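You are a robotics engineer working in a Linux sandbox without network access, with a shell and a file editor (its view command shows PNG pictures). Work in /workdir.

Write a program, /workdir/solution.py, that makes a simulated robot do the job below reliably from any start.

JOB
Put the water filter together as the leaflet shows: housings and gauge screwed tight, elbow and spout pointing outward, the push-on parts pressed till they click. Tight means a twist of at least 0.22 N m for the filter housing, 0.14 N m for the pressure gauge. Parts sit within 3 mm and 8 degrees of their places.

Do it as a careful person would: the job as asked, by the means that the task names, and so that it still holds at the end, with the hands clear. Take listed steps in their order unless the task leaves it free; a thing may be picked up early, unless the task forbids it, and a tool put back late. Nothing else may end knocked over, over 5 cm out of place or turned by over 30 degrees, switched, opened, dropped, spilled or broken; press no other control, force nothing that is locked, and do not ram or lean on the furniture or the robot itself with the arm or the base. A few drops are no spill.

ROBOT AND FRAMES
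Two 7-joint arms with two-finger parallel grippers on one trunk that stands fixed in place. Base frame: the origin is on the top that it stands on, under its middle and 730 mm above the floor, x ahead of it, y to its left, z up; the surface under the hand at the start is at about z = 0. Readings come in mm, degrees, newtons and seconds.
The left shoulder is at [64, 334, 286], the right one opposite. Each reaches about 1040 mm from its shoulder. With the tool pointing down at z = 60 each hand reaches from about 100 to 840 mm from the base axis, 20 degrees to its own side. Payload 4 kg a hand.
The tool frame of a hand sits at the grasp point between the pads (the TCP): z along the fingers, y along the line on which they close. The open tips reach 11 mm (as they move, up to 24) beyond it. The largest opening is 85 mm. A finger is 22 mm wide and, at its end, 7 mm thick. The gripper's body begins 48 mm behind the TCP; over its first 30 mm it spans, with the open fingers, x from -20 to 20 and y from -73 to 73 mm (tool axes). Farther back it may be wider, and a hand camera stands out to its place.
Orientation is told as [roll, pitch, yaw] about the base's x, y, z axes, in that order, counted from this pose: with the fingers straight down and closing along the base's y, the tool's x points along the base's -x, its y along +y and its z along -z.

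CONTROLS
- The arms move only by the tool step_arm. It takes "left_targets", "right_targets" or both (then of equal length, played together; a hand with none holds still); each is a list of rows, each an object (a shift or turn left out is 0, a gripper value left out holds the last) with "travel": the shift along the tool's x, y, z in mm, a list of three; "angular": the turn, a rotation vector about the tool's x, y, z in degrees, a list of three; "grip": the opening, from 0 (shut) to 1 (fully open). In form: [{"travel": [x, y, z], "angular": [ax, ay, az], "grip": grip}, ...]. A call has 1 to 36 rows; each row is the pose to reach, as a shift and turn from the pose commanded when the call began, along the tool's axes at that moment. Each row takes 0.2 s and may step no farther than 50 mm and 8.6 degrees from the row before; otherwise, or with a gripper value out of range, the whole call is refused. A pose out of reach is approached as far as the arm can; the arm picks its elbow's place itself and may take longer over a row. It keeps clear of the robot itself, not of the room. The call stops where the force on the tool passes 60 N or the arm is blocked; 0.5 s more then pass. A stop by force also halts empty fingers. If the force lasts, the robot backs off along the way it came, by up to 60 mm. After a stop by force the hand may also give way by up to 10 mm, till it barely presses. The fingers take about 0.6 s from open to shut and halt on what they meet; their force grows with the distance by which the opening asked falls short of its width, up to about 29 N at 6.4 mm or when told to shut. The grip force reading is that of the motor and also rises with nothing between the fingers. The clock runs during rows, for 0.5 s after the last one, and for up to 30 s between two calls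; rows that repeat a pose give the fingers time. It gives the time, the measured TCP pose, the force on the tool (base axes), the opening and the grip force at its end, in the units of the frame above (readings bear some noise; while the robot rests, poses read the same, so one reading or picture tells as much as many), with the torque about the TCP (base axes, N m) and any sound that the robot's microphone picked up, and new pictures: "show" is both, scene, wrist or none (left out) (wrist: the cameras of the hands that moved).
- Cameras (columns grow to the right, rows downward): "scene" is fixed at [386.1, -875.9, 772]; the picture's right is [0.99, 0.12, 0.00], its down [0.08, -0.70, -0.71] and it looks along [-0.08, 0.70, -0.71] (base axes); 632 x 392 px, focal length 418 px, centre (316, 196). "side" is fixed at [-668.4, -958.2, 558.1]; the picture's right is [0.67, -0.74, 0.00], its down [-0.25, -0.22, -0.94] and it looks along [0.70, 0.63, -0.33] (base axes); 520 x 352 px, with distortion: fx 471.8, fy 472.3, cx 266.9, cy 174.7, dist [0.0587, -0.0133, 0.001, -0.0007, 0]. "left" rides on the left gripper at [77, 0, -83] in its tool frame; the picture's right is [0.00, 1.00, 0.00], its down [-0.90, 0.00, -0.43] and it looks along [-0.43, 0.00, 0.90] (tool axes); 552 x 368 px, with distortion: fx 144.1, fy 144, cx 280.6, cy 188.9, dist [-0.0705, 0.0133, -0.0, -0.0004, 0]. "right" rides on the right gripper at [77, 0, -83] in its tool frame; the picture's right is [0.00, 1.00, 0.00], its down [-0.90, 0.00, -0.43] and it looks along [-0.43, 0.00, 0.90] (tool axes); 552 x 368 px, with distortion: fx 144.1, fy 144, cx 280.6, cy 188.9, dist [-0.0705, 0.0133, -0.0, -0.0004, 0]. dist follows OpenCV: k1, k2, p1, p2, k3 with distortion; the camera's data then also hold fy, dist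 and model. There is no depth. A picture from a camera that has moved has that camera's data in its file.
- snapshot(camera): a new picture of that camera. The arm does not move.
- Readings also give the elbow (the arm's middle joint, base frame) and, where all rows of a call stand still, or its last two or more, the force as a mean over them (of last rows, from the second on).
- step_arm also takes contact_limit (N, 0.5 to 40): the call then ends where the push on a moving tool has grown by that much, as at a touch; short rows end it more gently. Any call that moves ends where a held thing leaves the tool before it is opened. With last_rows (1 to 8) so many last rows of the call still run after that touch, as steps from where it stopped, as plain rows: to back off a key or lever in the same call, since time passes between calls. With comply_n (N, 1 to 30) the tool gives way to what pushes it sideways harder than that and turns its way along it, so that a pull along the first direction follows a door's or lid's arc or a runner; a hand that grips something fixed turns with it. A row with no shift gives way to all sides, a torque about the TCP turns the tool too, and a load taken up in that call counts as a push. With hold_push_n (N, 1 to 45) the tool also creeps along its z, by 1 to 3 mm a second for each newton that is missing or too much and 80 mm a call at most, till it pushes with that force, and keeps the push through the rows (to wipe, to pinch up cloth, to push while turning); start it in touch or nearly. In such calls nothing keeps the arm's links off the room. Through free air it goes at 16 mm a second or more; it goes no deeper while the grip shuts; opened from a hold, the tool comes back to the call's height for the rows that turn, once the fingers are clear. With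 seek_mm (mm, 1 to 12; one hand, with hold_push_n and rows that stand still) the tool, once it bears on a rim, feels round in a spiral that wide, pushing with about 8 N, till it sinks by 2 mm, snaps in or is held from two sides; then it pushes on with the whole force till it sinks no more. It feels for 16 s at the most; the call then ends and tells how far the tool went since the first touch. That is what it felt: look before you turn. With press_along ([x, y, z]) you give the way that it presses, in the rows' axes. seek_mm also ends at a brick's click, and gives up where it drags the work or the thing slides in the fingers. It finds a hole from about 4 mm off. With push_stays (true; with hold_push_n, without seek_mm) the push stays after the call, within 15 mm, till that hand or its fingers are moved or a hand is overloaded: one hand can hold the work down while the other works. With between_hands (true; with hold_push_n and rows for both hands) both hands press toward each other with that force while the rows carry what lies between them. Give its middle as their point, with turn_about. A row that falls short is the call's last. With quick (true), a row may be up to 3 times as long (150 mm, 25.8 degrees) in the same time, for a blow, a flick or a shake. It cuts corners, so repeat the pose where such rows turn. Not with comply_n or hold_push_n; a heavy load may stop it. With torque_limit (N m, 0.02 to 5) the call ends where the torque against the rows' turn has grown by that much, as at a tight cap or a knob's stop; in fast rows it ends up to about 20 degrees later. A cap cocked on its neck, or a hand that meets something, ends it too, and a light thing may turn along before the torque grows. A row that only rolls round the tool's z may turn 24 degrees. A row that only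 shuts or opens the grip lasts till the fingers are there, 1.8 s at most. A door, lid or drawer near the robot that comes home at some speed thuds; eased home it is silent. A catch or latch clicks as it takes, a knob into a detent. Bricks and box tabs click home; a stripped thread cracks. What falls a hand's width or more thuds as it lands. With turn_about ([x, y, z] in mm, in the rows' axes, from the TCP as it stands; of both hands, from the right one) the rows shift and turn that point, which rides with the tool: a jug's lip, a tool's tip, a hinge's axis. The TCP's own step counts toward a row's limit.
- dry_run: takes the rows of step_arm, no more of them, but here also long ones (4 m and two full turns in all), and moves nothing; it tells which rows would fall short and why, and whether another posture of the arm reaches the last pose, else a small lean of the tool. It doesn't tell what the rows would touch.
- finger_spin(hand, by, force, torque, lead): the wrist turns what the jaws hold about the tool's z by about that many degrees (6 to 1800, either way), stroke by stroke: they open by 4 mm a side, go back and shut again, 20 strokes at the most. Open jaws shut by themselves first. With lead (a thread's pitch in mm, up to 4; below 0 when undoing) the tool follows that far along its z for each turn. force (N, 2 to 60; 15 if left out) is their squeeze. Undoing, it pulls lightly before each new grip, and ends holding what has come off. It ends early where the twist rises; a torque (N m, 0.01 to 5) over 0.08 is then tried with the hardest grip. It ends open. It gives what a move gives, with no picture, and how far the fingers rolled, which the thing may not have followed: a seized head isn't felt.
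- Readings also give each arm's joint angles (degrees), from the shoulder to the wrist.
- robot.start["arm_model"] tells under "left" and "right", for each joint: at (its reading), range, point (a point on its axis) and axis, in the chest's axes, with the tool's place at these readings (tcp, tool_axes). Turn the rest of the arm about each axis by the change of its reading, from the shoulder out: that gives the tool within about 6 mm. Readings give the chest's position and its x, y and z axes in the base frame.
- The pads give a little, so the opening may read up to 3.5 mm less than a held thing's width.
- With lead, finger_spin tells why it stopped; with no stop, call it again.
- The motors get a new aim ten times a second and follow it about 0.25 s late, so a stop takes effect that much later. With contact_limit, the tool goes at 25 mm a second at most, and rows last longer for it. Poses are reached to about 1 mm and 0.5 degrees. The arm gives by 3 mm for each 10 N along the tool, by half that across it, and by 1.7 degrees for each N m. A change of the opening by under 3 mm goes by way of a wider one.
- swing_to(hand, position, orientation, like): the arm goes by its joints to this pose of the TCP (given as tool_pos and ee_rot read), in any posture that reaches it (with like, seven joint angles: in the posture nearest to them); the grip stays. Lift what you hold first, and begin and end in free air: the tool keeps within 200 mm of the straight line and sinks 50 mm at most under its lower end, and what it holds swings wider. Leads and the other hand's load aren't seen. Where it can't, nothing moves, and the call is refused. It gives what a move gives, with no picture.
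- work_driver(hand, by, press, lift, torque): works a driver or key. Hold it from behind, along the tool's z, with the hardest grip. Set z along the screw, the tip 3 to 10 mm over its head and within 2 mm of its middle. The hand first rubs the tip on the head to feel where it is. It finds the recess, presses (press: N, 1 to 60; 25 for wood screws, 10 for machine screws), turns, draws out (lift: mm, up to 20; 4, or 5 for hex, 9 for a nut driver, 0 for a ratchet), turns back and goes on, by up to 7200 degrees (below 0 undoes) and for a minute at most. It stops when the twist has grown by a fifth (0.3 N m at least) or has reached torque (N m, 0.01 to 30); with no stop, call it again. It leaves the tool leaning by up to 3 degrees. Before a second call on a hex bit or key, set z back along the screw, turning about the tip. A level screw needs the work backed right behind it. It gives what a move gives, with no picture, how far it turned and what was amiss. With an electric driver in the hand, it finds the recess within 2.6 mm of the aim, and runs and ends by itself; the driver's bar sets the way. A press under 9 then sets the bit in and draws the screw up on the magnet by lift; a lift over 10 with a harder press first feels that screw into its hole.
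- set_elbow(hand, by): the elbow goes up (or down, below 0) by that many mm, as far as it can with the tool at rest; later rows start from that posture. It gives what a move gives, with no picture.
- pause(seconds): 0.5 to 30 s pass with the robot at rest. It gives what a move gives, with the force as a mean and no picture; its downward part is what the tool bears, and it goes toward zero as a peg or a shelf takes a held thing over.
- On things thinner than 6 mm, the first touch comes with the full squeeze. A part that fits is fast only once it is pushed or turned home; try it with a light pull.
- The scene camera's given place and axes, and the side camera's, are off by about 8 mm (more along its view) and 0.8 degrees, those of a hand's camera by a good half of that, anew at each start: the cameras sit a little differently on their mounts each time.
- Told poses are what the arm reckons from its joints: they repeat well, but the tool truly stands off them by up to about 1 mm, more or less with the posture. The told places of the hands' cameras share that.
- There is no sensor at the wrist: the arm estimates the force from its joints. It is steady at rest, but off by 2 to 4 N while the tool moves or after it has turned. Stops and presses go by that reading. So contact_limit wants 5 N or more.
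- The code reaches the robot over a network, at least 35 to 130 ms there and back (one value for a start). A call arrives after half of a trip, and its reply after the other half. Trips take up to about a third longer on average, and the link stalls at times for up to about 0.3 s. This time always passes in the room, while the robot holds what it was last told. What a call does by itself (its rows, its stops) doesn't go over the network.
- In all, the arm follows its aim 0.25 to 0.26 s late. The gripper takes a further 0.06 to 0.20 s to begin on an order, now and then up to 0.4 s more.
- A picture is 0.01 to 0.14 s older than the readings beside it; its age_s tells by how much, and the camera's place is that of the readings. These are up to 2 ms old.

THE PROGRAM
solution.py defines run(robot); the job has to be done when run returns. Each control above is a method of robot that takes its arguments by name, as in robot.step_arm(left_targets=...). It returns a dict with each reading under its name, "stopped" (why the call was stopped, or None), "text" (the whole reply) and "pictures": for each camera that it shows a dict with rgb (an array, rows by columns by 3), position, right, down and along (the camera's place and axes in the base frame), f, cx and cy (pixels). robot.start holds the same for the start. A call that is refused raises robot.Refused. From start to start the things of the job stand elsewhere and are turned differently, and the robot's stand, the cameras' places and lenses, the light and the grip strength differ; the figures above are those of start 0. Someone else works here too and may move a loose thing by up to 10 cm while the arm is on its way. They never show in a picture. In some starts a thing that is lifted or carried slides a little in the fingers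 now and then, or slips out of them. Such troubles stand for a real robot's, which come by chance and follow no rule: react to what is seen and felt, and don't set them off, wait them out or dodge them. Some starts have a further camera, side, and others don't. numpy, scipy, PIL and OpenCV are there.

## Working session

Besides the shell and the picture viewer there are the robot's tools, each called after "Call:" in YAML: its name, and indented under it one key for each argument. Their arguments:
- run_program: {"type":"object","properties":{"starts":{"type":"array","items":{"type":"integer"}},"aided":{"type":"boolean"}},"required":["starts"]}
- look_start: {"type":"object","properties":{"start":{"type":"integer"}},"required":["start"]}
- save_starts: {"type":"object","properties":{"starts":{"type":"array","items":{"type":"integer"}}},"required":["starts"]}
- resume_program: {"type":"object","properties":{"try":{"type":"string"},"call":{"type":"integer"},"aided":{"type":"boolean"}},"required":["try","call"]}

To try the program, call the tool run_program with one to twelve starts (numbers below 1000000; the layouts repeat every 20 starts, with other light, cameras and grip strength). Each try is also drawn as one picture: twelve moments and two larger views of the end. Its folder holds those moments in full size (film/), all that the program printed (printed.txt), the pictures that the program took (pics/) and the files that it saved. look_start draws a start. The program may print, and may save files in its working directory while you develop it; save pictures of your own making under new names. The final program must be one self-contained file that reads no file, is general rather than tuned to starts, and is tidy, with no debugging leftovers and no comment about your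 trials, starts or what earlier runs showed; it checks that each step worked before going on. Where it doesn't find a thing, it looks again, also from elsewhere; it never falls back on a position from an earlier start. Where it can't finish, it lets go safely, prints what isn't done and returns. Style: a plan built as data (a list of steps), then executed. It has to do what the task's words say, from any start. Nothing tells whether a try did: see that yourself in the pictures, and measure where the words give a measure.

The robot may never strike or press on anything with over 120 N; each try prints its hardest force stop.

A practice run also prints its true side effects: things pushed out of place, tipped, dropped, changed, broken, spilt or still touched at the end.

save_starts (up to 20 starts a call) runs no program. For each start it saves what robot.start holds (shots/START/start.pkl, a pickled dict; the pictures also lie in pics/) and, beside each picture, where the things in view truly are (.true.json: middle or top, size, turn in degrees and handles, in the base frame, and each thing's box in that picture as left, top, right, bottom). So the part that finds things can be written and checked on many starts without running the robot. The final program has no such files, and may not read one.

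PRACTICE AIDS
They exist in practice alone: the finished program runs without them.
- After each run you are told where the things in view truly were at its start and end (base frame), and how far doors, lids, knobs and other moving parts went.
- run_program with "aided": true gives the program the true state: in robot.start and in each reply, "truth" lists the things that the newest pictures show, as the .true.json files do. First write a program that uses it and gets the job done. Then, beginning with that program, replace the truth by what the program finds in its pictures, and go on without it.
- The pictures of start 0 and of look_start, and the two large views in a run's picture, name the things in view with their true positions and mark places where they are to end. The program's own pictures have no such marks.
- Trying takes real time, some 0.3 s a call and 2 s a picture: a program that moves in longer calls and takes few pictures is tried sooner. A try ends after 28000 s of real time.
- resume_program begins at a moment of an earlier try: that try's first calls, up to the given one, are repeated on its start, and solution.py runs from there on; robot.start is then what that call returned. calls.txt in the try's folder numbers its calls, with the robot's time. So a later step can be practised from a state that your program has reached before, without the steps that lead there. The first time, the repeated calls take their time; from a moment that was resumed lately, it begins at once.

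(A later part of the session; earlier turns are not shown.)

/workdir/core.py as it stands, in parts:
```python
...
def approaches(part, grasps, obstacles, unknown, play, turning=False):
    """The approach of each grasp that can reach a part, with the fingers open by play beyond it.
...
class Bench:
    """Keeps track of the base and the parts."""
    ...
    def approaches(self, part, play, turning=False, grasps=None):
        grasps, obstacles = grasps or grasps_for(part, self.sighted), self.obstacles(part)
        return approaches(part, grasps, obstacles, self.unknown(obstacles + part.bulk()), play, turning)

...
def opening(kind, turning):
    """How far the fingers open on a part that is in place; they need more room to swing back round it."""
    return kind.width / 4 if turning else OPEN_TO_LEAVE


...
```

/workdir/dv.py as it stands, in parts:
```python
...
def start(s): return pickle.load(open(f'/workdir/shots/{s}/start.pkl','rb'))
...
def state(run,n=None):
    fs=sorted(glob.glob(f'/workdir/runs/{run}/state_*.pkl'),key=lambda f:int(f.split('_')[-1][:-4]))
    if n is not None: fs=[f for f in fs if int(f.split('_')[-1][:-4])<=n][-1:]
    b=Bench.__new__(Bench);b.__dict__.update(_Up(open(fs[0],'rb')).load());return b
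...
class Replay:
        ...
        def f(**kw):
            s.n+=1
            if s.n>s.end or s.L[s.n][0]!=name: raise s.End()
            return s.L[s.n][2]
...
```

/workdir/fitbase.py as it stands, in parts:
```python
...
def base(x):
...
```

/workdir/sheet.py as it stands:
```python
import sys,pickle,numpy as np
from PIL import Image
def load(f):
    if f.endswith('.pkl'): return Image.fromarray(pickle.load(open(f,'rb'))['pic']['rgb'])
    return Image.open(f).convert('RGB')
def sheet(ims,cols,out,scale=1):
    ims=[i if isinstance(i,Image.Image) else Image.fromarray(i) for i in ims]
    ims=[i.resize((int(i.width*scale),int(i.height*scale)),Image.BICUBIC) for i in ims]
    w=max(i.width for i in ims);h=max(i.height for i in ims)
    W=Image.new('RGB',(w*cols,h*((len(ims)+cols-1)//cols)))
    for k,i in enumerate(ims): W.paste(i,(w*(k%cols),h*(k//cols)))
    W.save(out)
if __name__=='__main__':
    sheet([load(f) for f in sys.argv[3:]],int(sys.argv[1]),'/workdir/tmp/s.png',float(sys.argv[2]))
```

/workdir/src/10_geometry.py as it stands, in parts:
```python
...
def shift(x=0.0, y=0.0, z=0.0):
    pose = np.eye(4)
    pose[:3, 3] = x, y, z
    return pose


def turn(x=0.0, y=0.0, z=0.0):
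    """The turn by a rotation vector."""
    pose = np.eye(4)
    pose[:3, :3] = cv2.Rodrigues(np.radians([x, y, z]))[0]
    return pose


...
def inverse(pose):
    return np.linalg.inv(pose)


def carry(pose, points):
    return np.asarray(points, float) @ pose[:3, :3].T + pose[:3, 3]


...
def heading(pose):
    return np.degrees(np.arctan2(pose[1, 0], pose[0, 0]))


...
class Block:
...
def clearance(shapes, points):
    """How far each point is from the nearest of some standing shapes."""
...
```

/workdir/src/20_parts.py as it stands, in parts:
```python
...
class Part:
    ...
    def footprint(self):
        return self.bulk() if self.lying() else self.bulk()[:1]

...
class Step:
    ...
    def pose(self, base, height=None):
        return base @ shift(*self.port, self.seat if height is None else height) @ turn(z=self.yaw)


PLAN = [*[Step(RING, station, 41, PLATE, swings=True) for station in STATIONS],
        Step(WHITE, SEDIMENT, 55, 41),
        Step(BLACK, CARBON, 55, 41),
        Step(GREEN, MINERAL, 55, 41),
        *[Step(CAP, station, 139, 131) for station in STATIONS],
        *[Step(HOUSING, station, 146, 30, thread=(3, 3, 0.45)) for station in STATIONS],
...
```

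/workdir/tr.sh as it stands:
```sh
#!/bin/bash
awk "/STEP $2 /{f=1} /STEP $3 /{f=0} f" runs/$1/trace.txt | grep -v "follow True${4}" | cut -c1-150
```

```bash
cd /workdir && cat b_full.py devhook.py t3.py mkdrops.py dv.py ed.py x_drop.py; ls runs | tail -30
```

```text
import copy as _cp, os as _os, traceback as _tb
np.set_printoptions(suppress=True,precision=1,linewidth=200)
_T=open('trace.txt','w');_R=[None];_N=[0]
def _say(*a): print(f'[{_R[0].n}|{_R[0].last["clock"]:.0f}]',*a,file=_T,flush=True)
def _six(M): return np.r_[M[:3,3],rotation_vector(M)]
def _p(M): return np.r_[M[:3,3],heading(M)]
def _wrap(owner,name,after=None,before=None):
    f=getattr(owner,name) if owner else globals()[name]
    def g(*a,**k):
        b=before(*a,**k) if before else None
        r=f(*a,**k)
        if after: after(r,b,*a,**k)
        return r
    if owner: setattr(owner,name,g)
    else: globals()[name]=g
_A=[];_Lk=[]
_wrap(None,'align',lambda r,b,*a,**k:_A.append(r))
_wrap(None,'likeness',lambda r,b,*a,**k:_Lk.append(r[0][0]))
_wrap(None,'choose',lambda r,b,bench,step:_say('CHOOSE',PLAN.index(step),step.kind.name,_p(r[0].pose),r[1].hand.side,'lean',r[1].lean,'tw',r[1].twist,'yaw',round(r[2]),'via',None if r[3] is None else _p(r[3])))
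_wrap(Bench,'follow',lambda r,b,s,part,view:_say(' follow',r,_p(part.pose)-b,'sup %.2f like %.2f'%(_A[-1][1],_Lk[-1])),lambda s,part,view:_p(part.pose))
_wrap(Bench,'follow_base',lambda r,b,s,*a:_say(' base',r,_p(s.base)-b,'sup %.2f'%_A[-1][1]),lambda s,*a:_p(s.base))
_wrap(Bench,'find_again',None,lambda s,parts,*a:_say(' LOST',[(p.kind.name,_p(p.pose)) for p in parts],'sup %.2f like %.2f'%(_A[-1][1],_Lk[-1])))
_wrap(None,'measure_load',lambda r,b,hand,*a:_say(' load',_six(inverse(b)@hand.held.pose),'sup %.2f %.2f'%(_A[-2][1],_A[-1][1]),_A[-1][0]),lambda hand,*a:hand.held.pose)
_wrap(Hand,'press',lambda r,b,s,f,**k:_say(' press',f,'seek' if k else '',b,'->',s.load()[:3,3] if s.held else s.pose[:3,3],r.get('heard') or '',(r['stopped'] or '')[30:70]),lambda s,*a,**k:s.load()[:3,3] if s.held else s.pose[:3,3])
_wrap(None,'stroke',lambda r,b,hand,axis,angle,*a,**k:k and _say(' stroke',angle,round(r[0]),r[1],'F',_R[0].last[hand.side+'_force'],'T',_R[0].last[hand.side+'_ft_torque'][2],_R[0].last.get('heard') or ''))
_wrap(None,'check_seated',lambda r,b,*a:_say(' seated',_A[-2][0],'sup %.2f %.2f'%(_A[-2][1],_A[-1][1]),a[1].sounds))
_wrap(None,'peck',lambda r,b,hand,aim:_say(' peck',(_R[0].n-b[0])//3,'caught %.1f'%b[1],'found',(hand.pose-aim)[:2,3],hand.sounds),lambda hand,aim:(_R[0].n,hand.load()[2,3]))
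_wrap(None,'put_on',lambda r,b,hand,*a:_say(' on',hand.load()[:3,3],hand.sounds))
_wrap(None,'press_till_click',lambda r,b,hand,*a:_say(' click',_R[0].n-b,hand.sounds),lambda *a:_R[0].n)
_wrap(None,'back_off',None,lambda bench:[bench.robot.snapshot(camera=c) for c in ('left','right','scene')])
_wrap(Trouble,'__init__',None,lambda s,*a:_say('TROUBLE',*a))
class _Pk(_pk.Pickler):
    def persistent_id(s,o):
        if isinstance(o,Proxy): return ('robot',)
        if isinstance(o,Kind) and o in KINDS: return ('kind',KINDS.index(o))
        if isinstance(o,Step): return ('step',PLAN.index(o))
        if isinstance(o,type) and globals().get(o.__name__) is o and o.__name__!='Counter': return ('cls',o.__name__)
class _Up(_pk.Unpickler):
    def persistent_load(s,p): return _R[0] if p[0]=='robot' else KINDS[p[1]] if p[0]=='kind' else PLAN[p[1]] if p[0]=='step' else globals()[p[1]]
def _save(bench,step):
    _say('STEP',PLAN.index(step),step.kind.name,'real',round(_tm.time()-_R[0]._t))
    with open(f'state_{_R[0].n}.pkl','wb') as f: _Pk(f,2).dump(bench.__dict__)
_wrap(None,'carry_out',None,_save)
_run=run
def run(robot):
    global PLAN
    _R[0]=robot=Proxy(robot)
    if RESUME:
        st=_pk.load(open(_os.path.dirname(RESUME)+'/log.pkl','rb'))[2]
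        if 'arm_model' not in st: st=_pk.load(open('/workdir/shots/0/start.pkl','rb'))
        robot.start={**st,**{k:v for k,v in robot.pause(seconds=0.5).items() if k!='pictures'}}
        def set_up(s):
            s.__dict__.update(_Up(open(RESUME,'rb')).load())
            for h in s.hands: h.sounds=[];h.note(robot.start)
        Bench.set_up=set_up
    try: _run(robot)
    except Exception: print(_tb.format_exc()[-350:])
    print('real',round(_tm.time()-robot._t))
_wrap(None,'screw_tight',lambda r,b,hand,*a:_say(' tight',r,hand.sounds))
_wrap(None,'ease_over',lambda r,b,bench,hand,*a:_say(' ease',(inverse(b)@hand.pose)[:3,3],'tilt %.1f'%tilt(hand.load()),_A[-1][0],'sup %.2f'%_A[-1][1]),lambda bench,hand,*a:hand.pose)

def _d(p): return (p.kind.name.split()[-1],*p.middle().round().astype(int).tolist(),round(tilt(p.pose)))
_wrap(Bench,'survey',lambda r,b,s,views:_say("SURVEY",len(views),'missing',[k.name for k in s.missing()],[_d(p)[:3] for p in s.loose]))
_wrap(Bench,'search',lambda r,b,s,kind,views,*a:_say("SEARCH",kind.name,len(views),[_d(p) for p in s.loose if p not in b]),lambda s,*a:list(s.loose))
_wrap(Bench,'guesses',lambda r,b,s,kind,views:_say(" guess",len(views),[('%.2f'%f,*_d(p)[1:]) for f,p in r[:3]]))
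_wrap(None,'aim_offset',lambda r,b,*a:r.any() and _say(' top',r,'sup %.2f'%_A[-1][1]))
_wrap(Bench,'look_further',lambda r,b,s,v,*a:_say(' look',_p(v[-1].holder)))
_wrap(None,'stand_down',lambda r,b,bench,hand,pose:_say(' stood',_d(Part(hand.released[1].kind,hand.released[0]@hand.released[1].pose))))
import pickle as _pk, time as _tm
class Proxy:
    def __init__(s,robot):
        s._r=robot; s.start=robot.start; s.Refused=robot.Refused; s._f=open('log.pkl','wb'); s._t=_tm.time(); s._put('start',{},robot.start); s.last=robot.start; s.n=0
    def _put(s,name,kw,r):
        r=dict(r)
        if r.get('pictures'): r['pictures']={k:dict(p,rgb=cv2.imencode('.png',np.asarray(p['rgb']))[1]) for k,p in r['pictures'].items()}
        _pk.dump((name,kw,r,_tm.time()-s._t),s._f); s._f.flush()
    def __getattr__(s,name):
        def f(**kw):
            s.n+=1
            try: r=getattr(s._r,name)(**kw)
            except s.Refused as e:
                print('REFUSED',name,e,kw); s._put(name,kw,dict(refused=str(e))); raise
            s._put(name,kw,r)
            if 'clock' in r: s.last=r
            if name=='swing_to':
                dq=np.array(r[kw['hand']+'_joint angles'])-kw['like']
                if r['stopped'] or abs(dq).max()>25: print('  swing',r['stopped'],dq.round())
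            return r
        return f
from dv import *
D=pickle.load(open('tmp/drops.pkl','rb'))
for i in map(int,sys.argv[1:]):
    d=D[i];wake(d);b=state(d['run'],d['n']);b.rack=b.rack[:3];kind=KINDS[d['k']];V=d['views'];t=time.time()
    F=b.guesses(kind,V);out=''
    if F:
        p=F[0][1];b.loose=[q for q in b.loose if q.kind is not kind]+[p];b.missing=lambda:Counter()
        if p.lying():
            try: r=choose(b,[s for s in PLAN if s.kind is kind][0]);out=(r[1].hand.side[0],r[1].lean,int(r[2]),None if r[3] is None else (*r[3][:2,3].astype(int).tolist(),round(tilt(r[3]))))
            except Trouble as e: out=str(e)[-12:],len(b.approaches(p,16)),len(b.approaches(p,8))
    print(i,kind.name.split()[-1],d['truth'] and d['truth'][1],[('%.2f'%f,*p.middle().round().astype(int).tolist(),round(tilt(p.pose))) for f,p in F[:2]],out,'%.0fs'%(time.time()-t),flush=True)
from dv import *
import os
D=[]
for d in sorted(glob.glob('runs/027_*')+['runs/024_start51']):
    run=os.path.basename(d);L=log(run)
    for n,s in trace(run):
        if s.startswith('DROP'):
            a=s.split();b=state(run,n);k=int(a[1]);V=[view_at(L,int(i),b) for i in a[4:7]]
            known=[p.middle() for p in b.loose if p.kind is KINDS[k]]
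            tr=[(t['centre'],t['tilt']) for i in a[4:7] for t in L[int(i)][2]['truth'] if t['name']==KINDS[k].name and all(np.linalg.norm(p-t['centre'])>12 for p in known)]
            for v in V: v.image=None
            D.append(dict(run=run,n=n,k=k,at=np.array(a[2:4],float),views=V,truth=tr[-1] if tr else None))
            print(len(D)-1,run[-2:],KINDS[k].name,D[-1]['at'],D[-1]['truth'],'moving' if tr and np.abs(np.subtract(tr[0][0],tr[-1][0])).max()>2 else '')
pickle.dump(D,open('tmp/drops.pkl','wb'))
import pickle,json,glob,time,sys
from core import *
from sheet import sheet
np.set_printoptions(suppress=True,linewidth=200,precision=2)
def start(s): return pickle.load(open(f'/workdir/shots/{s}/start.pkl','rb'))
def toolpose(d,h):
    T=shift(*d[h+'_tool_pos']);T[:3,:3]=Rotation.from_euler('xyz',d[h+'_ee_rot'],degrees=True).as_matrix();return T@FINGERS_DOWN
def start_views(d):
    V={}
    for n,p in d['pictures'].items():
        if n in('left','right'): T=toolpose(d,n);V[n]=View(p,Camera(p,T),T,d[n+'_gripper_width'])
        else: V[n]=View(p,Camera(p))
    return V
def truth(s):
    seen={}
    for f in glob.glob(f'/workdir/shots/{s}/pics/*.true.json'):
        for t in json.load(open(f))['things']: seen[(t['name'],tuple(t['centre']))]=t
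    return list(seen.values())
def draw(v,sh,T,k=3,crop=None,im=None,col=(255,0,255)):
    if im is None: im=cv2.resize(v.rgb,None,fx=k,fy=k,interpolation=cv2.INTER_CUBIC)
    C=inverse(v.pose)@T;P,_=outline(sh,inverse(C)[:3,3]);uv0=v.pixels(carry(C,P));uv=(uv0+.5)*k-.5
    for p in np.clip(uv[v.shows(uv0)],-99,9999): cv2.circle(im,(int(round(p[0])),int(round(p[1]))),1 if k>1 else 0,col,-1)
    if crop:
        c=(uv.min(0)+uv.max(0))/2;im=cv2.getRectSubPix(im,(crop,crop),(float(round(c[0])),float(round(c[1]))))
    return im
def log(run):
    f=open(sorted(glob.glob(f'/workdir/runs/{run}/log.pkl'))[-1],'rb');L=[]
    while True:
        try: e=pickle.load(f)
        except Exception: return L
        for p in (e[2].get('pictures') or {}).values(): p['rgb']=cv2.imdecode(p['rgb'],-1)
        L.append(e)
def log_views(L,cams=None):
    st=L[0][2];V=start_views(st);cams=cams or {n:v.camera for n,v in V.items()};out=[];last=st
    for i,(name,kw,r,t) in enumerate(L):
        if 'clock' in r: last=r
        for n,p in (r.get('pictures') or {}).items():
            v=View(p,cams[n],toolpose(last,n),last[n+'_gripper_width']) if n in('left','right') else View(p,cams[n]);v.name=n;v.i=i;v.truth=r.get('truth');out.append(v)
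    return out
def data():
    D=pickle.load(open('/workdir/tmp/data.pkl','rb'))
    for d in D.values():
        for v in d['views']: v.image=None;v.memory={}
    return D
def wake(d):
    for v in d['views']: v.image=v.rgb.astype(np.float32)@OPPONENT.T
import core as _core, re
class _Up(pickle.Unpickler):
    def persistent_load(s,p): return None if p[0]=='robot' else KINDS[p[1]] if p[0]=='kind' else PLAN[p[1]] if p[0]=='step' else getattr(_core,p[1])
def state(run,n=None):
    fs=sorted(glob.glob(f'/workdir/runs/{run}/state_*.pkl'),key=lambda f:int(f.split('_')[-1][:-4]))
    if n is not None: fs=[f for f in fs if int(f.split('_')[-1][:-4])<=n][-1:]
    b=Bench.__new__(Bench);b.__dict__.update(_Up(open(fs[0],'rb')).load());return b
def view_at(L,i,b):
    j=i
    while 'clock' not in L[j][2] or 'left_tool_pos' not in L[j][2]: j-=1
    last=L[j][2];n=L[i][1]['camera'];h=[h for h in b.hands if h.side==n][0]
    v=View(L[i][2]['pictures'][n],h.camera,toolpose(last,n),last[n+'_gripper_width']);v.name=n;v.i=i;return v
def trace(run):
    return [(int(m[1]),m[2]) for m in (re.match(r'\[(\d+)\|\d+\] +(.*)',l) for l in open(f'/workdir/runs/{run}/trace.txt')) if m]
def rect(v,centre,size=60,px=400,up=(0,0,1)):
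    """undistorted view aimed at centre; returns image, projector"""
    e=v.pose[:3,3];z=unit(centre-e);x=unit(np.cross(v.pose[:3,1],z));y=np.cross(z,x);d=np.linalg.norm(centre-e)
    g=(np.arange(px)-px/2)*size/px
    P=centre+g[None,:,None]*x+g[:,None,None]*y
    im=sample(v.rgb,v.project(P),cv2.INTER_CUBIC)
    def pr(Q):
        r=Q-e;return np.c_[r@x,r@y]/(r@z)[:,None]*d*px/size+px/2
    return im,pr
def over(v,shapes,T,centre,size=70,px=400,col=(255,0,255),gamma=1,both=False):
    im,pr=rect(v,centre,size,px)
    if gamma!=1: im=(255*(im/255.)**gamma).astype(np.uint8)
    im0=im.copy()
    P,_=outline(shapes,carry(inverse(T),v.pose[:3,3]))
    for p in pr(carry(T,P)): cv2.circle(im,(int(round(p[0])),int(round(p[1]))),1,col,-1)
    return (im0,im) if both else im
class Replay:
    class Refused(Exception): pass
    class End(Exception): pass
    def __init__(s,L,end=9999): s.L=L;s.start=L[0][2];s.n=0;s.end=end
    def __getattr__(s,name):
        def f(**kw):
            s.n+=1
            if s.n>s.end or s.L[s.n][0]!=name: raise s.End()
            return s.L[s.n][2]
        return f
def mapim(b,k=3):
    t=b.table;m=t.margin();im=np.dstack([255-t.heights*1.2]*3).astype(np.uint8);im[m>0,2]//=2;im[m>140,0]//=2
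    im=cv2.resize(im,None,fx=k,fy=k,interpolation=0)
    P=lambda p:tuple(((np.array(p[:2])-t.grid[0,0,:2])/10*k+k/2).astype(int)[::-1].tolist())
    for p in b.loose: cv2.circle(im,P(p.pose[:3,3]),4,(255,0,0),-1)
    cv2.polylines(im,[np.array([P(p) for p in carry(b.base,[(-140,-75,0),(140,-75,0),(140,75,0),(-140,75,0)])])],True,(0,0,255))
    return np.ascontiguousarray(im[::-1,::-1])
import re
def sub(f,a,b):
    f='/workdir/src/'+f;s=open(f).read();assert s.count(a)==1,(f,s.count(a),a[:60]);open(f,'w').write(s.replace(a,b))
def fn(f,name,new):
    """replace a function or method"""
    f='/workdir/src/'+f;s=open(f).read()
    m=re.search(r'^( *)def '+name+r'\(.*\n(?:(?:\1 +.*)?\n)*',s,re.M);assert m,name
    tail=re.search(r'\n*$',m[0])[0]
    open(f,'w').write(s[:m.start()]+(new.strip('\n')+tail if new else '')+s[m.end():])
def _run(robot):
    bench=Bench(robot);bench.set_up()
    rng=np.random.default_rng(int(abs(bench.base[1,3])))
    for kind in [CAP,GAUGE,VALVE,SCREEN,KNOB,MARKER,ELBOW,CAP,(WHITE,BLACK,GREEN)[rng.integers(3)],HOUSING,SPOUT]:
        try:
            part=[p for p in bench.loose if p.kind is kind][0];src=bench.approaches(part,16)
            c,g,pose=stopover(bench,kind,src)
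            if not take(bench,part,g,src[g].spin): continue
            h=g.hand;bring(bench,h,pose);top=h.pose;b=h.stance(top)[0];pitch=rng.uniform(75,105)
            opts=[tool_pose((*pose[:2,3],190+max(0,330*np.sin(np.radians(pitch-90)))),b+d,-pitch) for d in (0,25,-25,50,-50,75,-75)]
            opts=[o for o in opts if h.reaches(o) and clearance(FIXTURES,carry(o,hand_points(40))).min()>30 and bench.table.at(bench.area(),carry(o,[(0,0,-300)]))[0]]
            if opts: h.swing(opts[0])
            else: h.move(shift(z=30)@h.pose@turn(y=60)) 
            h.held=None;h.grip(85);robot.pause(seconds=3);h.lift(40);h.swing(shift(z=20)@top)
            V=[h.look()];n=[robot.n]
            for i in range(2):
                hh,p=bench.next_lookout(V,np.clip((250-bench.table.distance(pose[:3,3]))/250,0,1),0);bench.send(hh,p);V.append(hh.look());n.append(robot.n)
            _say('DROP',KINDS.index(kind),*pose[:2,3],*n,len(opts));_save(bench,PLAN[3])
            bench.rack.append(Cylinder(40,0,1,pose))
        except Exception as e:
            _say('ERR',_tb.format_exc()[-200:])
            for h in bench.hands: h.held=None;h.grip(85)
022_start54
022_start55
022_start57
022_start61
023_start43
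023_start48
023_start49
023_start50
023_start51
023_start53
023_start56
023_start58
023_start59
023_start65
023_start67
023_start72
024_start50
024_start51
024_start65
025_start44
025_start50
025_start58
025_start65
025_start67
025_start72
026_start65
027_start42
027_start48
027_start51
027_start57
```

```bash
cd /workdir && for d in runs/*; do n=$(ls $d/state_*.pkl 2>/dev/null | wc -l); [ $n -gt 0 ] && echo -n "$(basename $d):$n "; done; echo; df -h . | tail -1; cat rec.py mkdata2.py; nproc; free -g
```

```text
010_start40:19 010_start41:2 012_start40:3 013_start40:1 014_start40:1 015_start40:1 016_start40:1 017_start40:1 018_start40:1 019_start40:1 020_start40:1 022_start42:10 022_start43:10 022_start44:10 022_start45:10 022_start46:10 022_start47:3 022_start52:10 022_start54:10 022_start55:10 022_start57:10 022_start61:10 023_start43:7 023_start48:7 023_start49:7 023_start50:7 023_start51:2 023_start53:5 023_start56:6 023_start58:7 023_start59:6 023_start65:7 023_start67:7 023_start72:3 024_start50:2 024_start51:13 024_start65:3 025_start44:12 025_start50:12 025_start58:9 025_start65:20 025_start67:20 025_start72:14 027_start42:7 027_start48:7 027_start51:7 027_start57:11 
/dev/vda        252G  6.0G   76G   8% /
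from dv import *
D=pickle.load(open('tmp/data2.pkl','rb'))
for s,d in list(D.items())[int(sys.argv[1])::2]:
    wake(d);t=time.time()
    b=Bench.__new__(Bench);b.hands=[];b.table=Table();b.base=d['base'];b.loose=[];b.done=[];b.rack=[];b.places=[]
    for v in d['views']: b.table.take_in(v)
    import core;S={}
    def sg(views,kind,*a,_f=sightings):
        r=_f(views,kind,*a);S.setdefault(kind,[]).extend(r);return r
    core.sightings=sg
    b.recognise(d['views'],0.3);out=[]
    for k in KINDS:
        T=[p for i,p in d['parts'] if KINDS[i] is k]
        tr=[max([bl for bl,p in S[k] if apart(p,q)<12]+[0]) for q in T];fa=max([(bl,*p[:2,3]) for bl,p in S[k] if all(apart(p,q)>=25 for q in T)]+[(0,0,0)])
        if min(tr)<0.38 or fa[0]>0.2: out.append(f'{k.name.split()[0][:5]}{k.name.split()[-1][:4]} {min(tr):.2f}/{fa[0]:.2f}'+(f'@{fa[1]:.0f},{fa[2]:.0f}' if fa[0]>.25 else ''))
    print(s,len(d['views']),f'{time.time()-t:.0f}s','; '.join(out))
    for v in d['views']: v.image=None;v.memory={}
from dv import *
import os,core
D={}
for run in sorted(glob.glob('runs/022*'))+sorted(glob.glob('runs/010*')):
    run=os.path.basename(run);L=log(run);s=int(run.split('start')[1])
    fs=sorted(int(f.split('_')[-1][:-4]) for f in glob.glob(f'runs/{run}/state_*.pkl'))
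    if fs: n=fs[0];b=state(run,n)
    else:
        n=30;b=Bench(Replay(L,17))
        try: b.set_up()
        except Replay.End: pass
    V=[v for v in log_views(L[:n+1],{**{h.side:h.camera for h in b.hands},'scene':None,'side':None}) if v.name in [h.side for h in b.sighted]]
    for v in V: v.image=None;v.truth=None
    P=[(KINDS.index(p.kind),p.pose) for p in b.loose]
    if s==53: P+=[(KINDS.index(k),shift(*p)) for k,p in((WHITE,(340,429)),(BLACK,(105,568)),(HOUSING,(505,-334)),(HOUSING,(0,-119)))]
    D[s]=dict(views=V,parts=P,base=b.base)
    print(s,n,len(V),len(P),[(h.camera.white,h.camera.wood) for h in b.sighted][0])
pickle.dump(D,open('tmp/data2.pkl','wb'))
2
               total        used        free      shared  buff/cache   available
Mem:               3           0           3           0           0           3
Swap:              0           0           0
```

```bash
cd /workdir && cat > t4.py <<'E'
from dv import *
import os
B={}
for d in sorted(glob.glob('runs/02[2357]_*'))+['runs/010_start40','runs/010_start41']:
    run=os.path.basename(d);s=int(run.split('start')[1])%20
    fs=sorted(int(f.split('_')[-1][:-4]) for f in glob.glob(d+'/state_*.pkl'))
    if not fs: continue
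    try: b=state(run,fs[0])
    except Exception as e: print(run,e);continue
    if len(b.loose)>=len(B.get(s,(0,0,[]))[2]): B[s]=(run,fs[0],b.loose,b.base)
for s in sorted(B): print(s,B[s][:2],len(B[s][2]),B[s][3][:2,3].round(),round(heading(B[s][3])))
pickle.dump({s:v[:2] for s,v in B.items()},open('tmp/layouts.pkl','wb'))
E
python3 t4.py; ./tr.sh 025_start72 12 14
```

```text
0 ('010_start40', 28) 20 [ 283. -129.] -90
1 ('010_start41', 24) 20 [242.  66.] 86
2 ('022_start42', 30) 20 [254. 132.] -88
3 ('023_start43', 31) 20 [ 336. -209.] -6
4 ('025_start44', 22) 20 [ 531. -127.] 179
5 ('025_start65', 57) 19 [256.  30.] -90
6 ('022_start46', 53) 19 [278. 246.] -90
7 ('025_start67', 27) 20 [188. -82.] -85
8 ('023_start48', 60) 19 [268.  72.] -93
9 ('023_start49', 29) 20 [231. 170.] -96
10 ('025_start50', 42) 20 [ 256. -119.] -90
11 ('023_start51', 20) 20 [255. 148.] -88
12 ('025_start72', 34) 20 [246. 484.] -89
13 ('023_start53', 48) 20 [334. 128.] 177
14 ('022_start54', 33) 20 [ 239. -464.] 91
15 ('022_start55', 26) 20 [213. 571.] -83
16 ('023_start56', 52) 20 [246. 644.] 2
17 ('022_start57', 26) 20 [238. 265.] -87
18 ('025_start58', 18) 20 [243. 367.] -88
19 ('023_start59', 19) 20 [255. 180.] -90
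[415|728] STEP 12 spout collar real 952
[418|728] CHOOSE 12 spout collar [349.3 280.8   0.    0. ] right lean -22 tw 0 yaw -300 via None
[432|754]  load [ 0.1 -0.  -0.  -0.   0.  -0. ] sup 0.71 0.78 [ 0.1  0.   1.9  0.  -3.5  0. ]
[432|754]  base True [ 0.1 -0.9  0.  -0.4] sup 0.73
[434|756]  load [-0.1 -0.  -0.  -0.   0.  -0. ] sup 0.61 0.72 [ 0.2  0.1  1.9  0.  -5.2  0. ]
[434|756]  base True [ 0.5  0.1  0.  -0.2] sup 0.77
[437|760]  press 7  [202.6 367.4  25.8] -> [202.7 367.6  25.6]  
[437|760]  on [202.7 367.6  25.6] []
[438|762]  press 3  [202.7 367.6  25.6] -> [202.8 367.8  25.7]  
[441|764]  seated [ 0.2  0.1 -1.9  0.   0.   0. ] sup 0.82 0.81 []
[441|764] STEP 13 valve real 992
[445|766] TROUBLE the place of the valve is out of reach
[448|766] TROUBLE the place of the valve is out of reach
[451|766] TROUBLE the place of the valve is out of reach
[454|766] TROUBLE the place of the valve is out of reach
```

```bash
cd /workdir && cat > reach.py <<'E'
from dv import *
Ls=pickle.load(open('tmp/layouts.pkl','rb'))
def load(s):
    b=state(*Ls[s])
    class R: start=start(s)
    fresh=Bench(R)
    for h,f in zip(b.hands,fresh.hands):
        for k,v in f.__dict__.items(): h.__dict__.setdefault(k,v)
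    for k,v in fresh.__dict__.items(): b.__dict__.setdefault(k,v)
    b.sighted=list(b.hands)
    return b
if __name__=='__main__':
  for s in list(range(20))[int(sys.argv[1])::2]:
    out=[];t=time.time()
    b=load(s);base=b.base;loose=list(b.loose)
    for i,step in enumerate(PLAN):
        b.done=PLAN[:i];left=Counter(x.kind for x in PLAN[i:]);b.loose=[p for p in loose if left[p.kind]]
        res=[]
        for d in ((0,0,0),(-6,0,4),(-6,0,-4))[:3 if i in(9,10,11,13,15,17,18,19) else 1]:
            b.base=shift(d[0],d[1])@base@turn(z=d[2])
            T=b.approaches(Part(step.kind,step.pose(b.base)),opening(step.kind,step.thread),bool(step.thread))
            g=min(T,key=lambda g:T[g].cost) if T else None
            res.append((len(T),round(T[g].cost,1),g.hand.side[0],g.lean) if T else (0,99))
        if min(r[0] for r in res)<2 or max(r[1] for r in res)>8: out.append(f'{i}{step.kind.name.split()[-1]} {res}')
    print(s,'%.0fs'%(time.time()-t),*out,sep='\n   ',flush=True)
E
(python3 reach.py 0 > tmp/r0.txt 2>&1 & python3 reach.py 1 > tmp/r1.txt 2>&1; wait); cat tmp/r0.txt tmp/r1.txt | sed 's/np.float64//g' | tr -d "'" | paste -sd' ' | sed 's/   */ /g'
```

```text
0 53s 15gauge [(16, (8.7), l, -15), (15, (8.8), l, -15), (15, (8.7), l, -15)] 2 57s 15gauge [(7, (10.7), r, 8), (7, (10.7), r, -8), (7, (10.9), r, 8)] 4 37s 15gauge [(16, (8.9), r, 8), (16, (8.6), r, 15), (16, (8.8), r, 8)] 18elbow [(1, (2.7), r, 0), (1, (2.6), r, 0), (1, (2.6), r, 0)] 6 39s 15gauge [(0, 99), (0, 99), (0, 99)] 18elbow [(1, (5.6), l, 30), (0, 99), (1, (5.5), l, 30)] 8 58s 15gauge [(8, (9.1), r, 8), (9, (9.1), r, 8), (8, (9.1), r, 8)] 10 52s 15gauge [(15, (8.7), l, -15), (15, (8.8), l, -15), (16, (8.7), l, -15)] 12 23s 13valve [(0, 99), (0, 99), (0, 99)] 15gauge [(1, (16.7), l, 30), (1,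 (16.8), l, 30), (1, (15.4), l, 30)] 17knob [(0, 99), (0, 99), (0, 99)] 14 21s 15gauge [(6, (8.3), r, 15), (7, (8.3), r, 15), (6, (8.2), r, 15)] 16 32s 15gauge [(2, (9.1), l, -8), (2, (9.1), l, -8), (2, (9.1), l, -8)] 18 27s 13valve [(0, 99), (0, 99), (0, 99)] 15gauge [(0, 99), (0, 99), (0, 99)] 16marker [(1, (11.4), r, -30)] 17knob [(2, (8.6), r, -30), (2, (7.3), r, -30), (0, 99)] 1 57s 15gauge [(14, (8.4), l, 15), (14, (8.4), l, 15), (15, (8.4), l, 15)] 3 51s 15gauge [(2, (9.3), l, 8), (3, (9.4), l, 8), (4, (9.7), l, 8)] 5 58s 15gauge [(15, (8.8), r, 15), (15, (8.8), r, -15), (15, (8.8), r, 15)] 7 57s 15gauge [(12, (8.8), r, 15), (10, (9.0), l, 8), (12, (8.8), r, 15)] 18elbow [(11, (2.6), l, 0), (0, 99), (11, (2.0), l, -8)] 9 44s 15gauge [(0, 99), (1, (18.2), r, -30), (0, 99)] 18elbow [(2, (5.2), r, 0), (0, 99), (2, (5.1), r, 0)] 11 50s 15gauge [(6, (11.1), r, 8), (6, (11.2), r, -8), (6, (11.3), r, 8)] 13 56s 15gauge [(12, (8.7), r, 8), (14, (8.7), r, 8), (10, (8.7), r, 8)] 15 29s 12collar [(1, (7.6), r, -30)] 13valve [(0, 99), (0, 99), (0, 99)] 15gauge [(8, (9.1), l, 8), (7, (9.1), l, 8), (8, (8.8), l, 15)] 17 39s 13valve [(1, (4.9), r, 8), (7, (4.8), r, 8), (1, (5.3), r, 8)] 14screen [(1, (6.0), l, 30)] 15gauge [(0, 99), (0, 99), (0, 99)] 18elbow [(0, 99), (0, 99), (0, 99)] 19 67s 15gauge [(1, (18.3), r, -30), (2, (16.5), r, -22), (0, 99)]
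```

```bash
cd /workdir && cat > t5.py <<'E'
from reach import *
d=start(17);m=d['arm_model']['left']
for k in m: print(k,np.array(m[k]).round(2).tolist())
b=load(17);h=b.hands[0];print(h.upper_arm,h.forearm,h.length,h.shoulder)
print([ (s,start(s)['arm_model']['left']['point'][0], start(s)['chest position']) for s in (0,4,12,17)])
im=np.vstack([np.hstack([start(s)['pictures']['scene']['rgb'] for s in r]) for r in ((12,15),(17,18))]);cv2.imwrite('tmp/a.png',im[...,::-1])
E
python3 t5.py; cat kin.py | head -60
```

```text
at [-20.27, 21.74, 20.91, 86.38, -7.92, 73.36, -137.98]
range [[-175.0, 175.0], [-126.0, 126.0], [-175.0, 175.0], [2.0, 145.0], [-175.0, 175.0], [-117.0, 117.0], [-175.0, 175.0]]
point [[60.0, 330.0, -128.3], [58.1, 335.0, 0.0], [129.0, 368.0, 195.4], [206.2, 390.2, 390.0], [358.4, 519.2, 329.4], [433.8, 587.1, 299.1], [433.9, 587.0, 131.6]]
axis [[0.0, 0.0, -1.0], [-0.35, 0.94, 0.0], [0.35, 0.13, 0.93], [-0.63, 0.76, 0.13], [0.71, 0.64, -0.29], [-0.67, 0.74, 0.0], [-0.0, 0.0, -1.0]]
import numpy as np
from scipy.spatial.transform import Rotation as Rot
class Arm:
    def __init__(s,start,h):
        m=start['arm_model'][h];C=np.array(start['chest axes']).T;o=np.array(start['chest position'])
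        s.at=np.array(m['at']);s.lo,s.hi=np.array(m['range']).T;s.pt=np.array(m['point']+[m['tcp']])@C.T+o;s.ax=np.array(m['axis'])@C.T;s.ax/=np.linalg.norm(s.ax,axis=1)[:,None];s.R=C@np.array(m['tool_axes']).T
    def fk(s,q):
        R=np.eye(3);P=[s.pt[0]];A=[]
        for i in range(7):
            A.append(R@s.ax[i]);R=R@Rot.from_rotvec(s.ax[i]*(q[i]-s.at[i]),degrees=True).as_matrix();P.append(P[-1]+R@(s.pt[i+1]-s.pt[i]))
        return np.array(P),np.array(A),R@s.R
    def ik(s,q,p,R,w=np.ones(7),n=30):
        q=np.array(q,float)
        for i in range(n):
            P,A,Rq=s.fk(q);e=np.r_[(p-P[-1])/300,Rot.from_matrix(R@Rq.T).as_rotvec()]
            if np.linalg.norm(e)<1e-5: break
            J=np.c_[np.cross(A,P[-1]-P[:7])/300,A].T*w
            d=w*(J.T@np.linalg.solve(J@J.T+1e-4*np.eye(6),e));q+=np.degrees(d*min(1,.4/np.abs(d).max()))
        return q,np.linalg.norm(e)
    def up(s,p,R,j3=0):
        W=p-R[:,2]*309-s.pt[0];az=np.degrees(np.arctan2(W[1],W[0]));yaw=np.degrees(np.arctan2(R[1,0],R[0,0]));g=np.sign(s.ax[0,2])
        q,e=s.ik([g*az,25,j3,95,0,60,g*((yaw-az+180)%360-180)],p,R,np.array([1,1,0,1,1,1,1]),60);q=(q+180)%360-180
        return q,eTraceback (most recent call last):
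  File "/workdir/t5.py", line 3, in <module>
    for k in m: print(k,np.array(m[k]).round(2).tolist())
                        ~~~~~~~~~~~~~~~~~~~~^^^
numpy._core._exceptions._UFuncOutputCastingError: Cannot cast ufunc 'multiply' output from dtype('float64') to dtype('bool') with casting rule 'same_kind'
```

View /workdir/tmp/a.png

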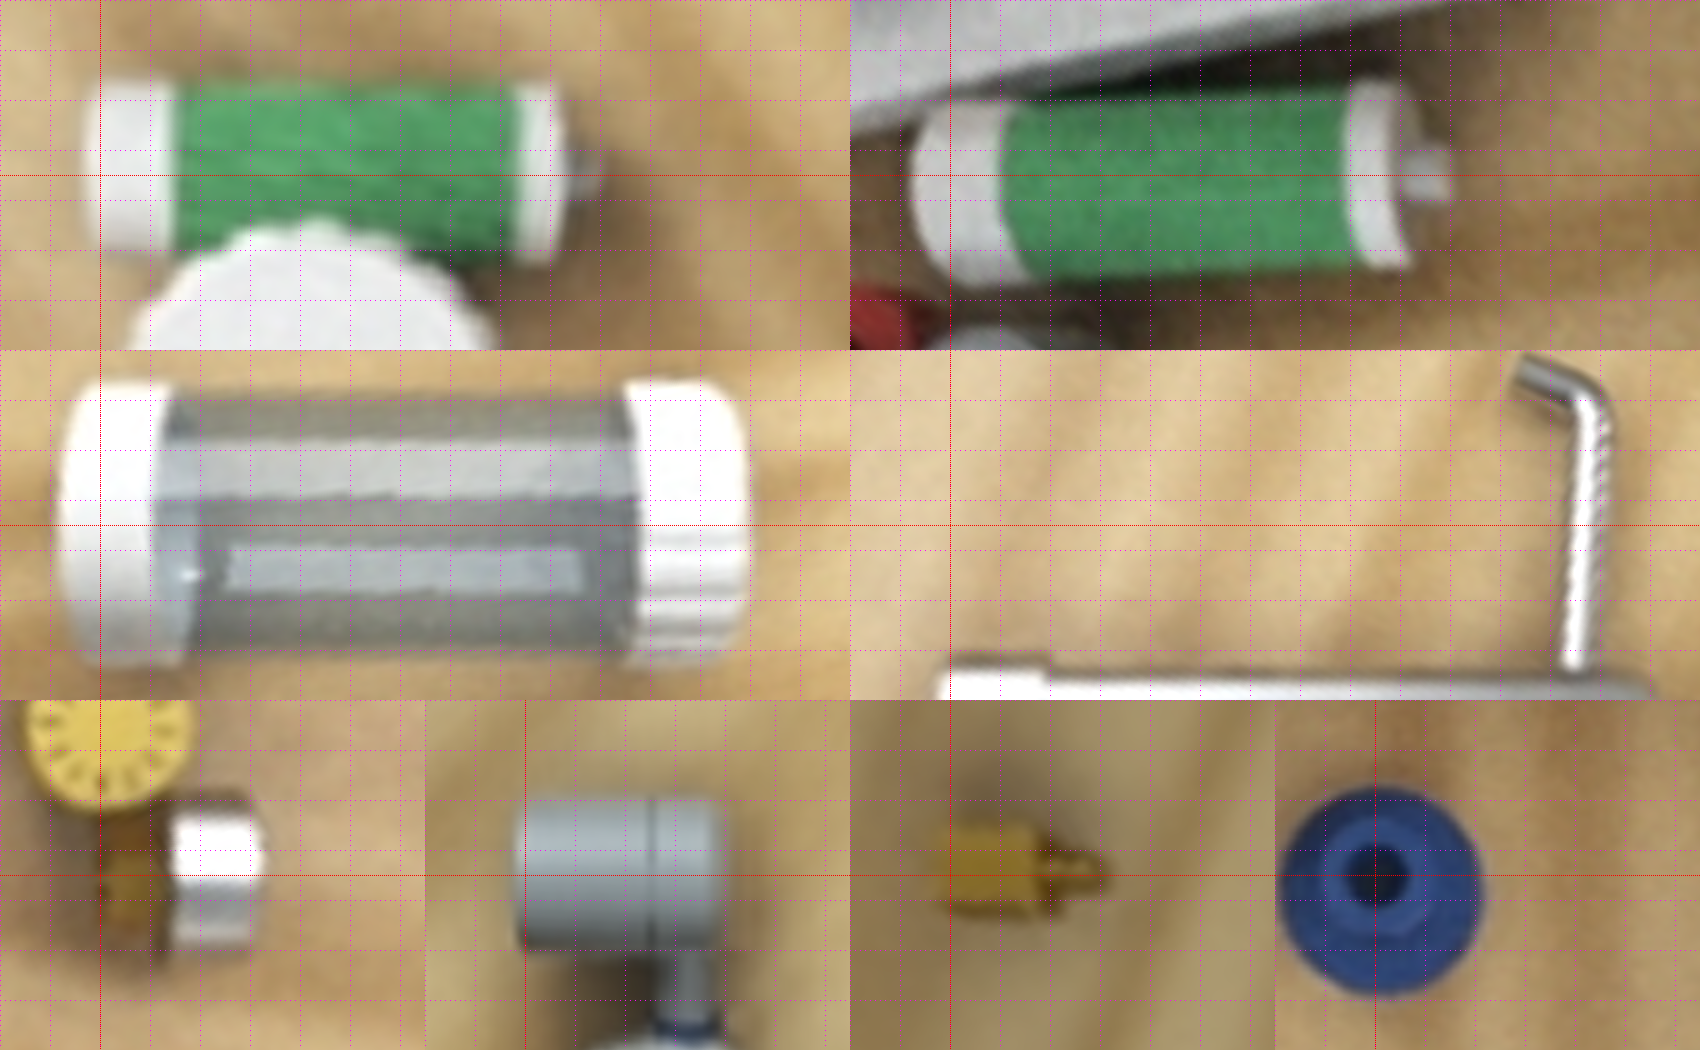

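```bash
cd /workdir && sed -i 's/^for k in m: .*/print({k:m[k] for k in m if k not in("at","range","point","axis")})/' t5.py && python3 t5.py; ls runs | head -20; grep -l dry runs/*/calls.txt | head
```

```text
{'slides': [False, False, False, False, False, False, False], 'tcp': [433.8, 587.0, -10.4], 'tool_axes': [[-1.0, -0.0014, 0.0004], [-0.0014, 1.0, 0.0], [-0.0004, 0.0, -1.0]]}
420.75585557422727 314.40701328055644 309.50003231017604 [ 60.  330.  285.6]
[(0, [60.0, 330.0, -128.3], [-0.0, -0.1, 285.8]), (4, [60.0, 330.0, -128.3], [0.1, 0.0, 285.7]), (12, [60.0, 330.0, -128.3], [0.1, -0.2, 285.8]), (17, [60.0, 330.0, -128.3], [0.0, -0.1, 285.6])]
002_start0
003_start0
004_start0
005_start0
006_start0
007_start0
008_start20
008_start24
009_start21
009_start22
009_start23
009_start26
009_start27
009_start29
009_start31
009_start33
009_start34
009_start35
009_start36
009_start38
```

View /workdir/tmp/a.png

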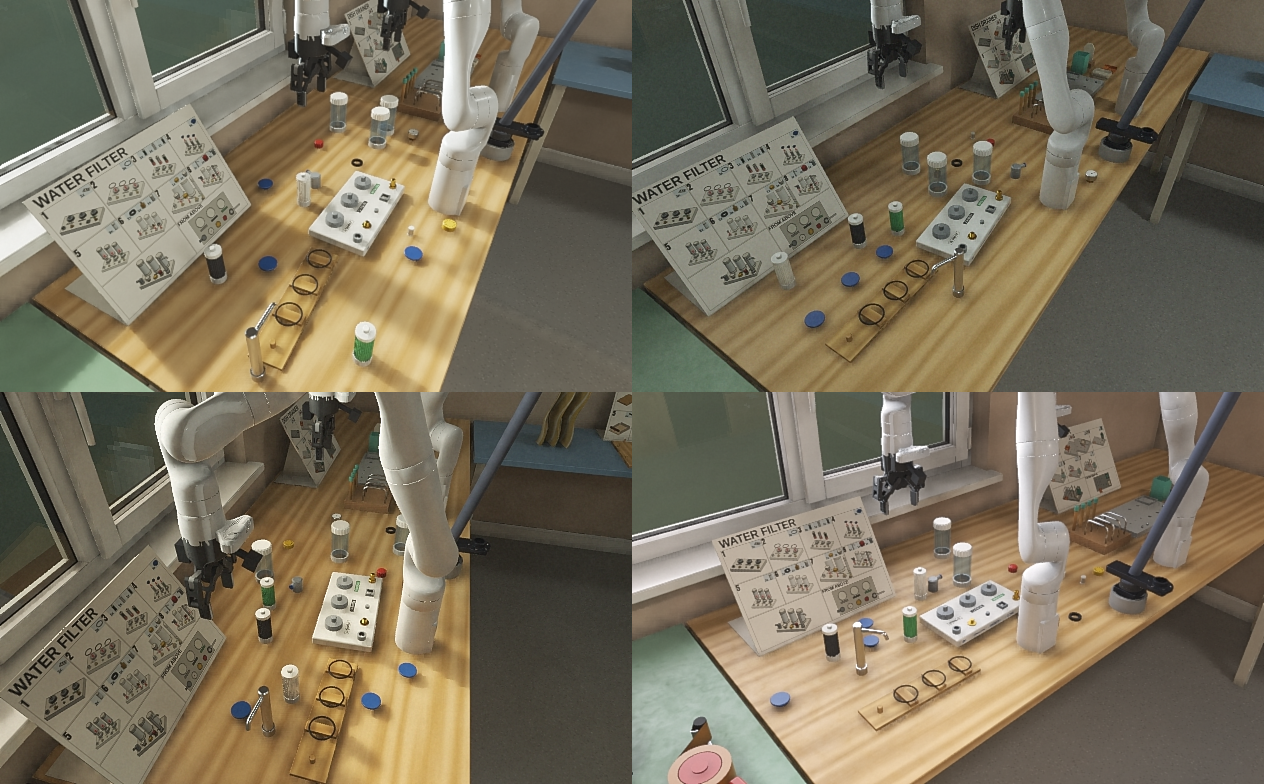

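```bash
cd /workdir && cat > t5.py <<'E'
from reach import *
edge=np.vstack([Block((-140,-75,0),(140,75,1)).lines[0]])*(1,1,0)
for s in (2,6,7,9,11,12,15,17,18,19):
    b=load(s)
    o=[(p.kind.name.split()[-1],*carry(inverse(b.base),p.pose[:3,3])[:2].round().astype(int).tolist(),round(clearance(p.footprint(),carry(b.base,edge)).min())) for p in b.loose]
    print(s,b.base[:2,3].round(),[x for x in sorted(o,key=lambda x:x[-1]) if x[-1]<110])
E
python3 t5.py | tr -d "'"
```

```text
2 [254. 132.] [(housing, 195, 62, 27), (knob, 191, -55, 36), (marker, 5, 129, 37), (screen, -58, -121, 39), (cartridge, -98, 151, 58), (ring, -258, -27, 90), (cap, -183, 180, 92), (housing, 212, -179, 98), (valve, -84, -196, 109)]
6 [278. 246.] [(valve, 183, 89, 34), (housing, -103, 138, 35), (knob, -13, -149, 59), (collar, 219, -58, 61), (cartridge, -14, 156, 63), (ring, -254, -62, 86), (elbow, 94, 192, 101)]
7 [188. -82.] [(gauge, 18, 137, 44), (cartridge, -83, 144, 51), (valve, 209, 76, 58), (ring, -231, -6, 63), (elbow, 24, -171, 80), (spout, -206, 153, 89)]
9 [231. 170.] [(cap, 4, 137, 41), (ring, -213, -42, 45), (cartridge, -78, 141, 48), (housing, 211, 118, 55), (valve, 183, -137, 64), (cap, -194, 142, 65), (gauge, 224, -34, 66), (cap, -258, -126, 107)]
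11 [255. 148.] [(housing, 18, 145, 42), (cap, 13, -141, 45), (housing, 214, 73, 46), (cartridge, -204, 62, 46), (housing, 197, -126, 48), (cartridge, -89, 147, 54), (ring, -226, -46, 58), (gauge, 218, -9, 60), (screen, 72, -169, 87), (cap, -200, 178, 98)]
12 [246. 484.] [(ring, -206, 7, 38), (collar, 205, 99, 52), (cartridge, -35, 148, 55), (screen, -11, -143, 61), (elbow, 46, 159, 68), (cap, -78, -172, 75)]
15 [213. 571.] [(housing, 96, 140, 37), (housing, 209, 50, 41), (ring, -213, 25, 46), (cartridge, -108, 150, 57), (cap, -196, 131, 58), (spout, -221, -88, 69), (valve, 161, 177, 93)]
17 [238. 265.] [(knob, 185, -67, 31), (ring, -219, -11, 51), (valve, 146, -143, 57), (elbow, 65, 164, 74), (cap, -183, -163, 76), (housing, 247, 71, 79), (cartridge, -144, 196, 103)]
18 [243. 367.] [(cartridge, -199, 39, 41), (housing, 93, 148, 45), (ring, -191, -135, 50), (gauge, 217, -16, 59), (cartridge, -52, 170, 77), (elbow, 2, 177, 86), (valve, 129, -178, 93), (knob, 262, 91, 108)]
19 [255. 180.] [(ring, -200, -31, 32), (cap, 31, 132, 36), (collar, 197, 65, 39), (cap, -44, 178, 81), (housing, 201, 167, 83), (gauge, 241, -68, 83), (valve, 85, -181, 95)]
```

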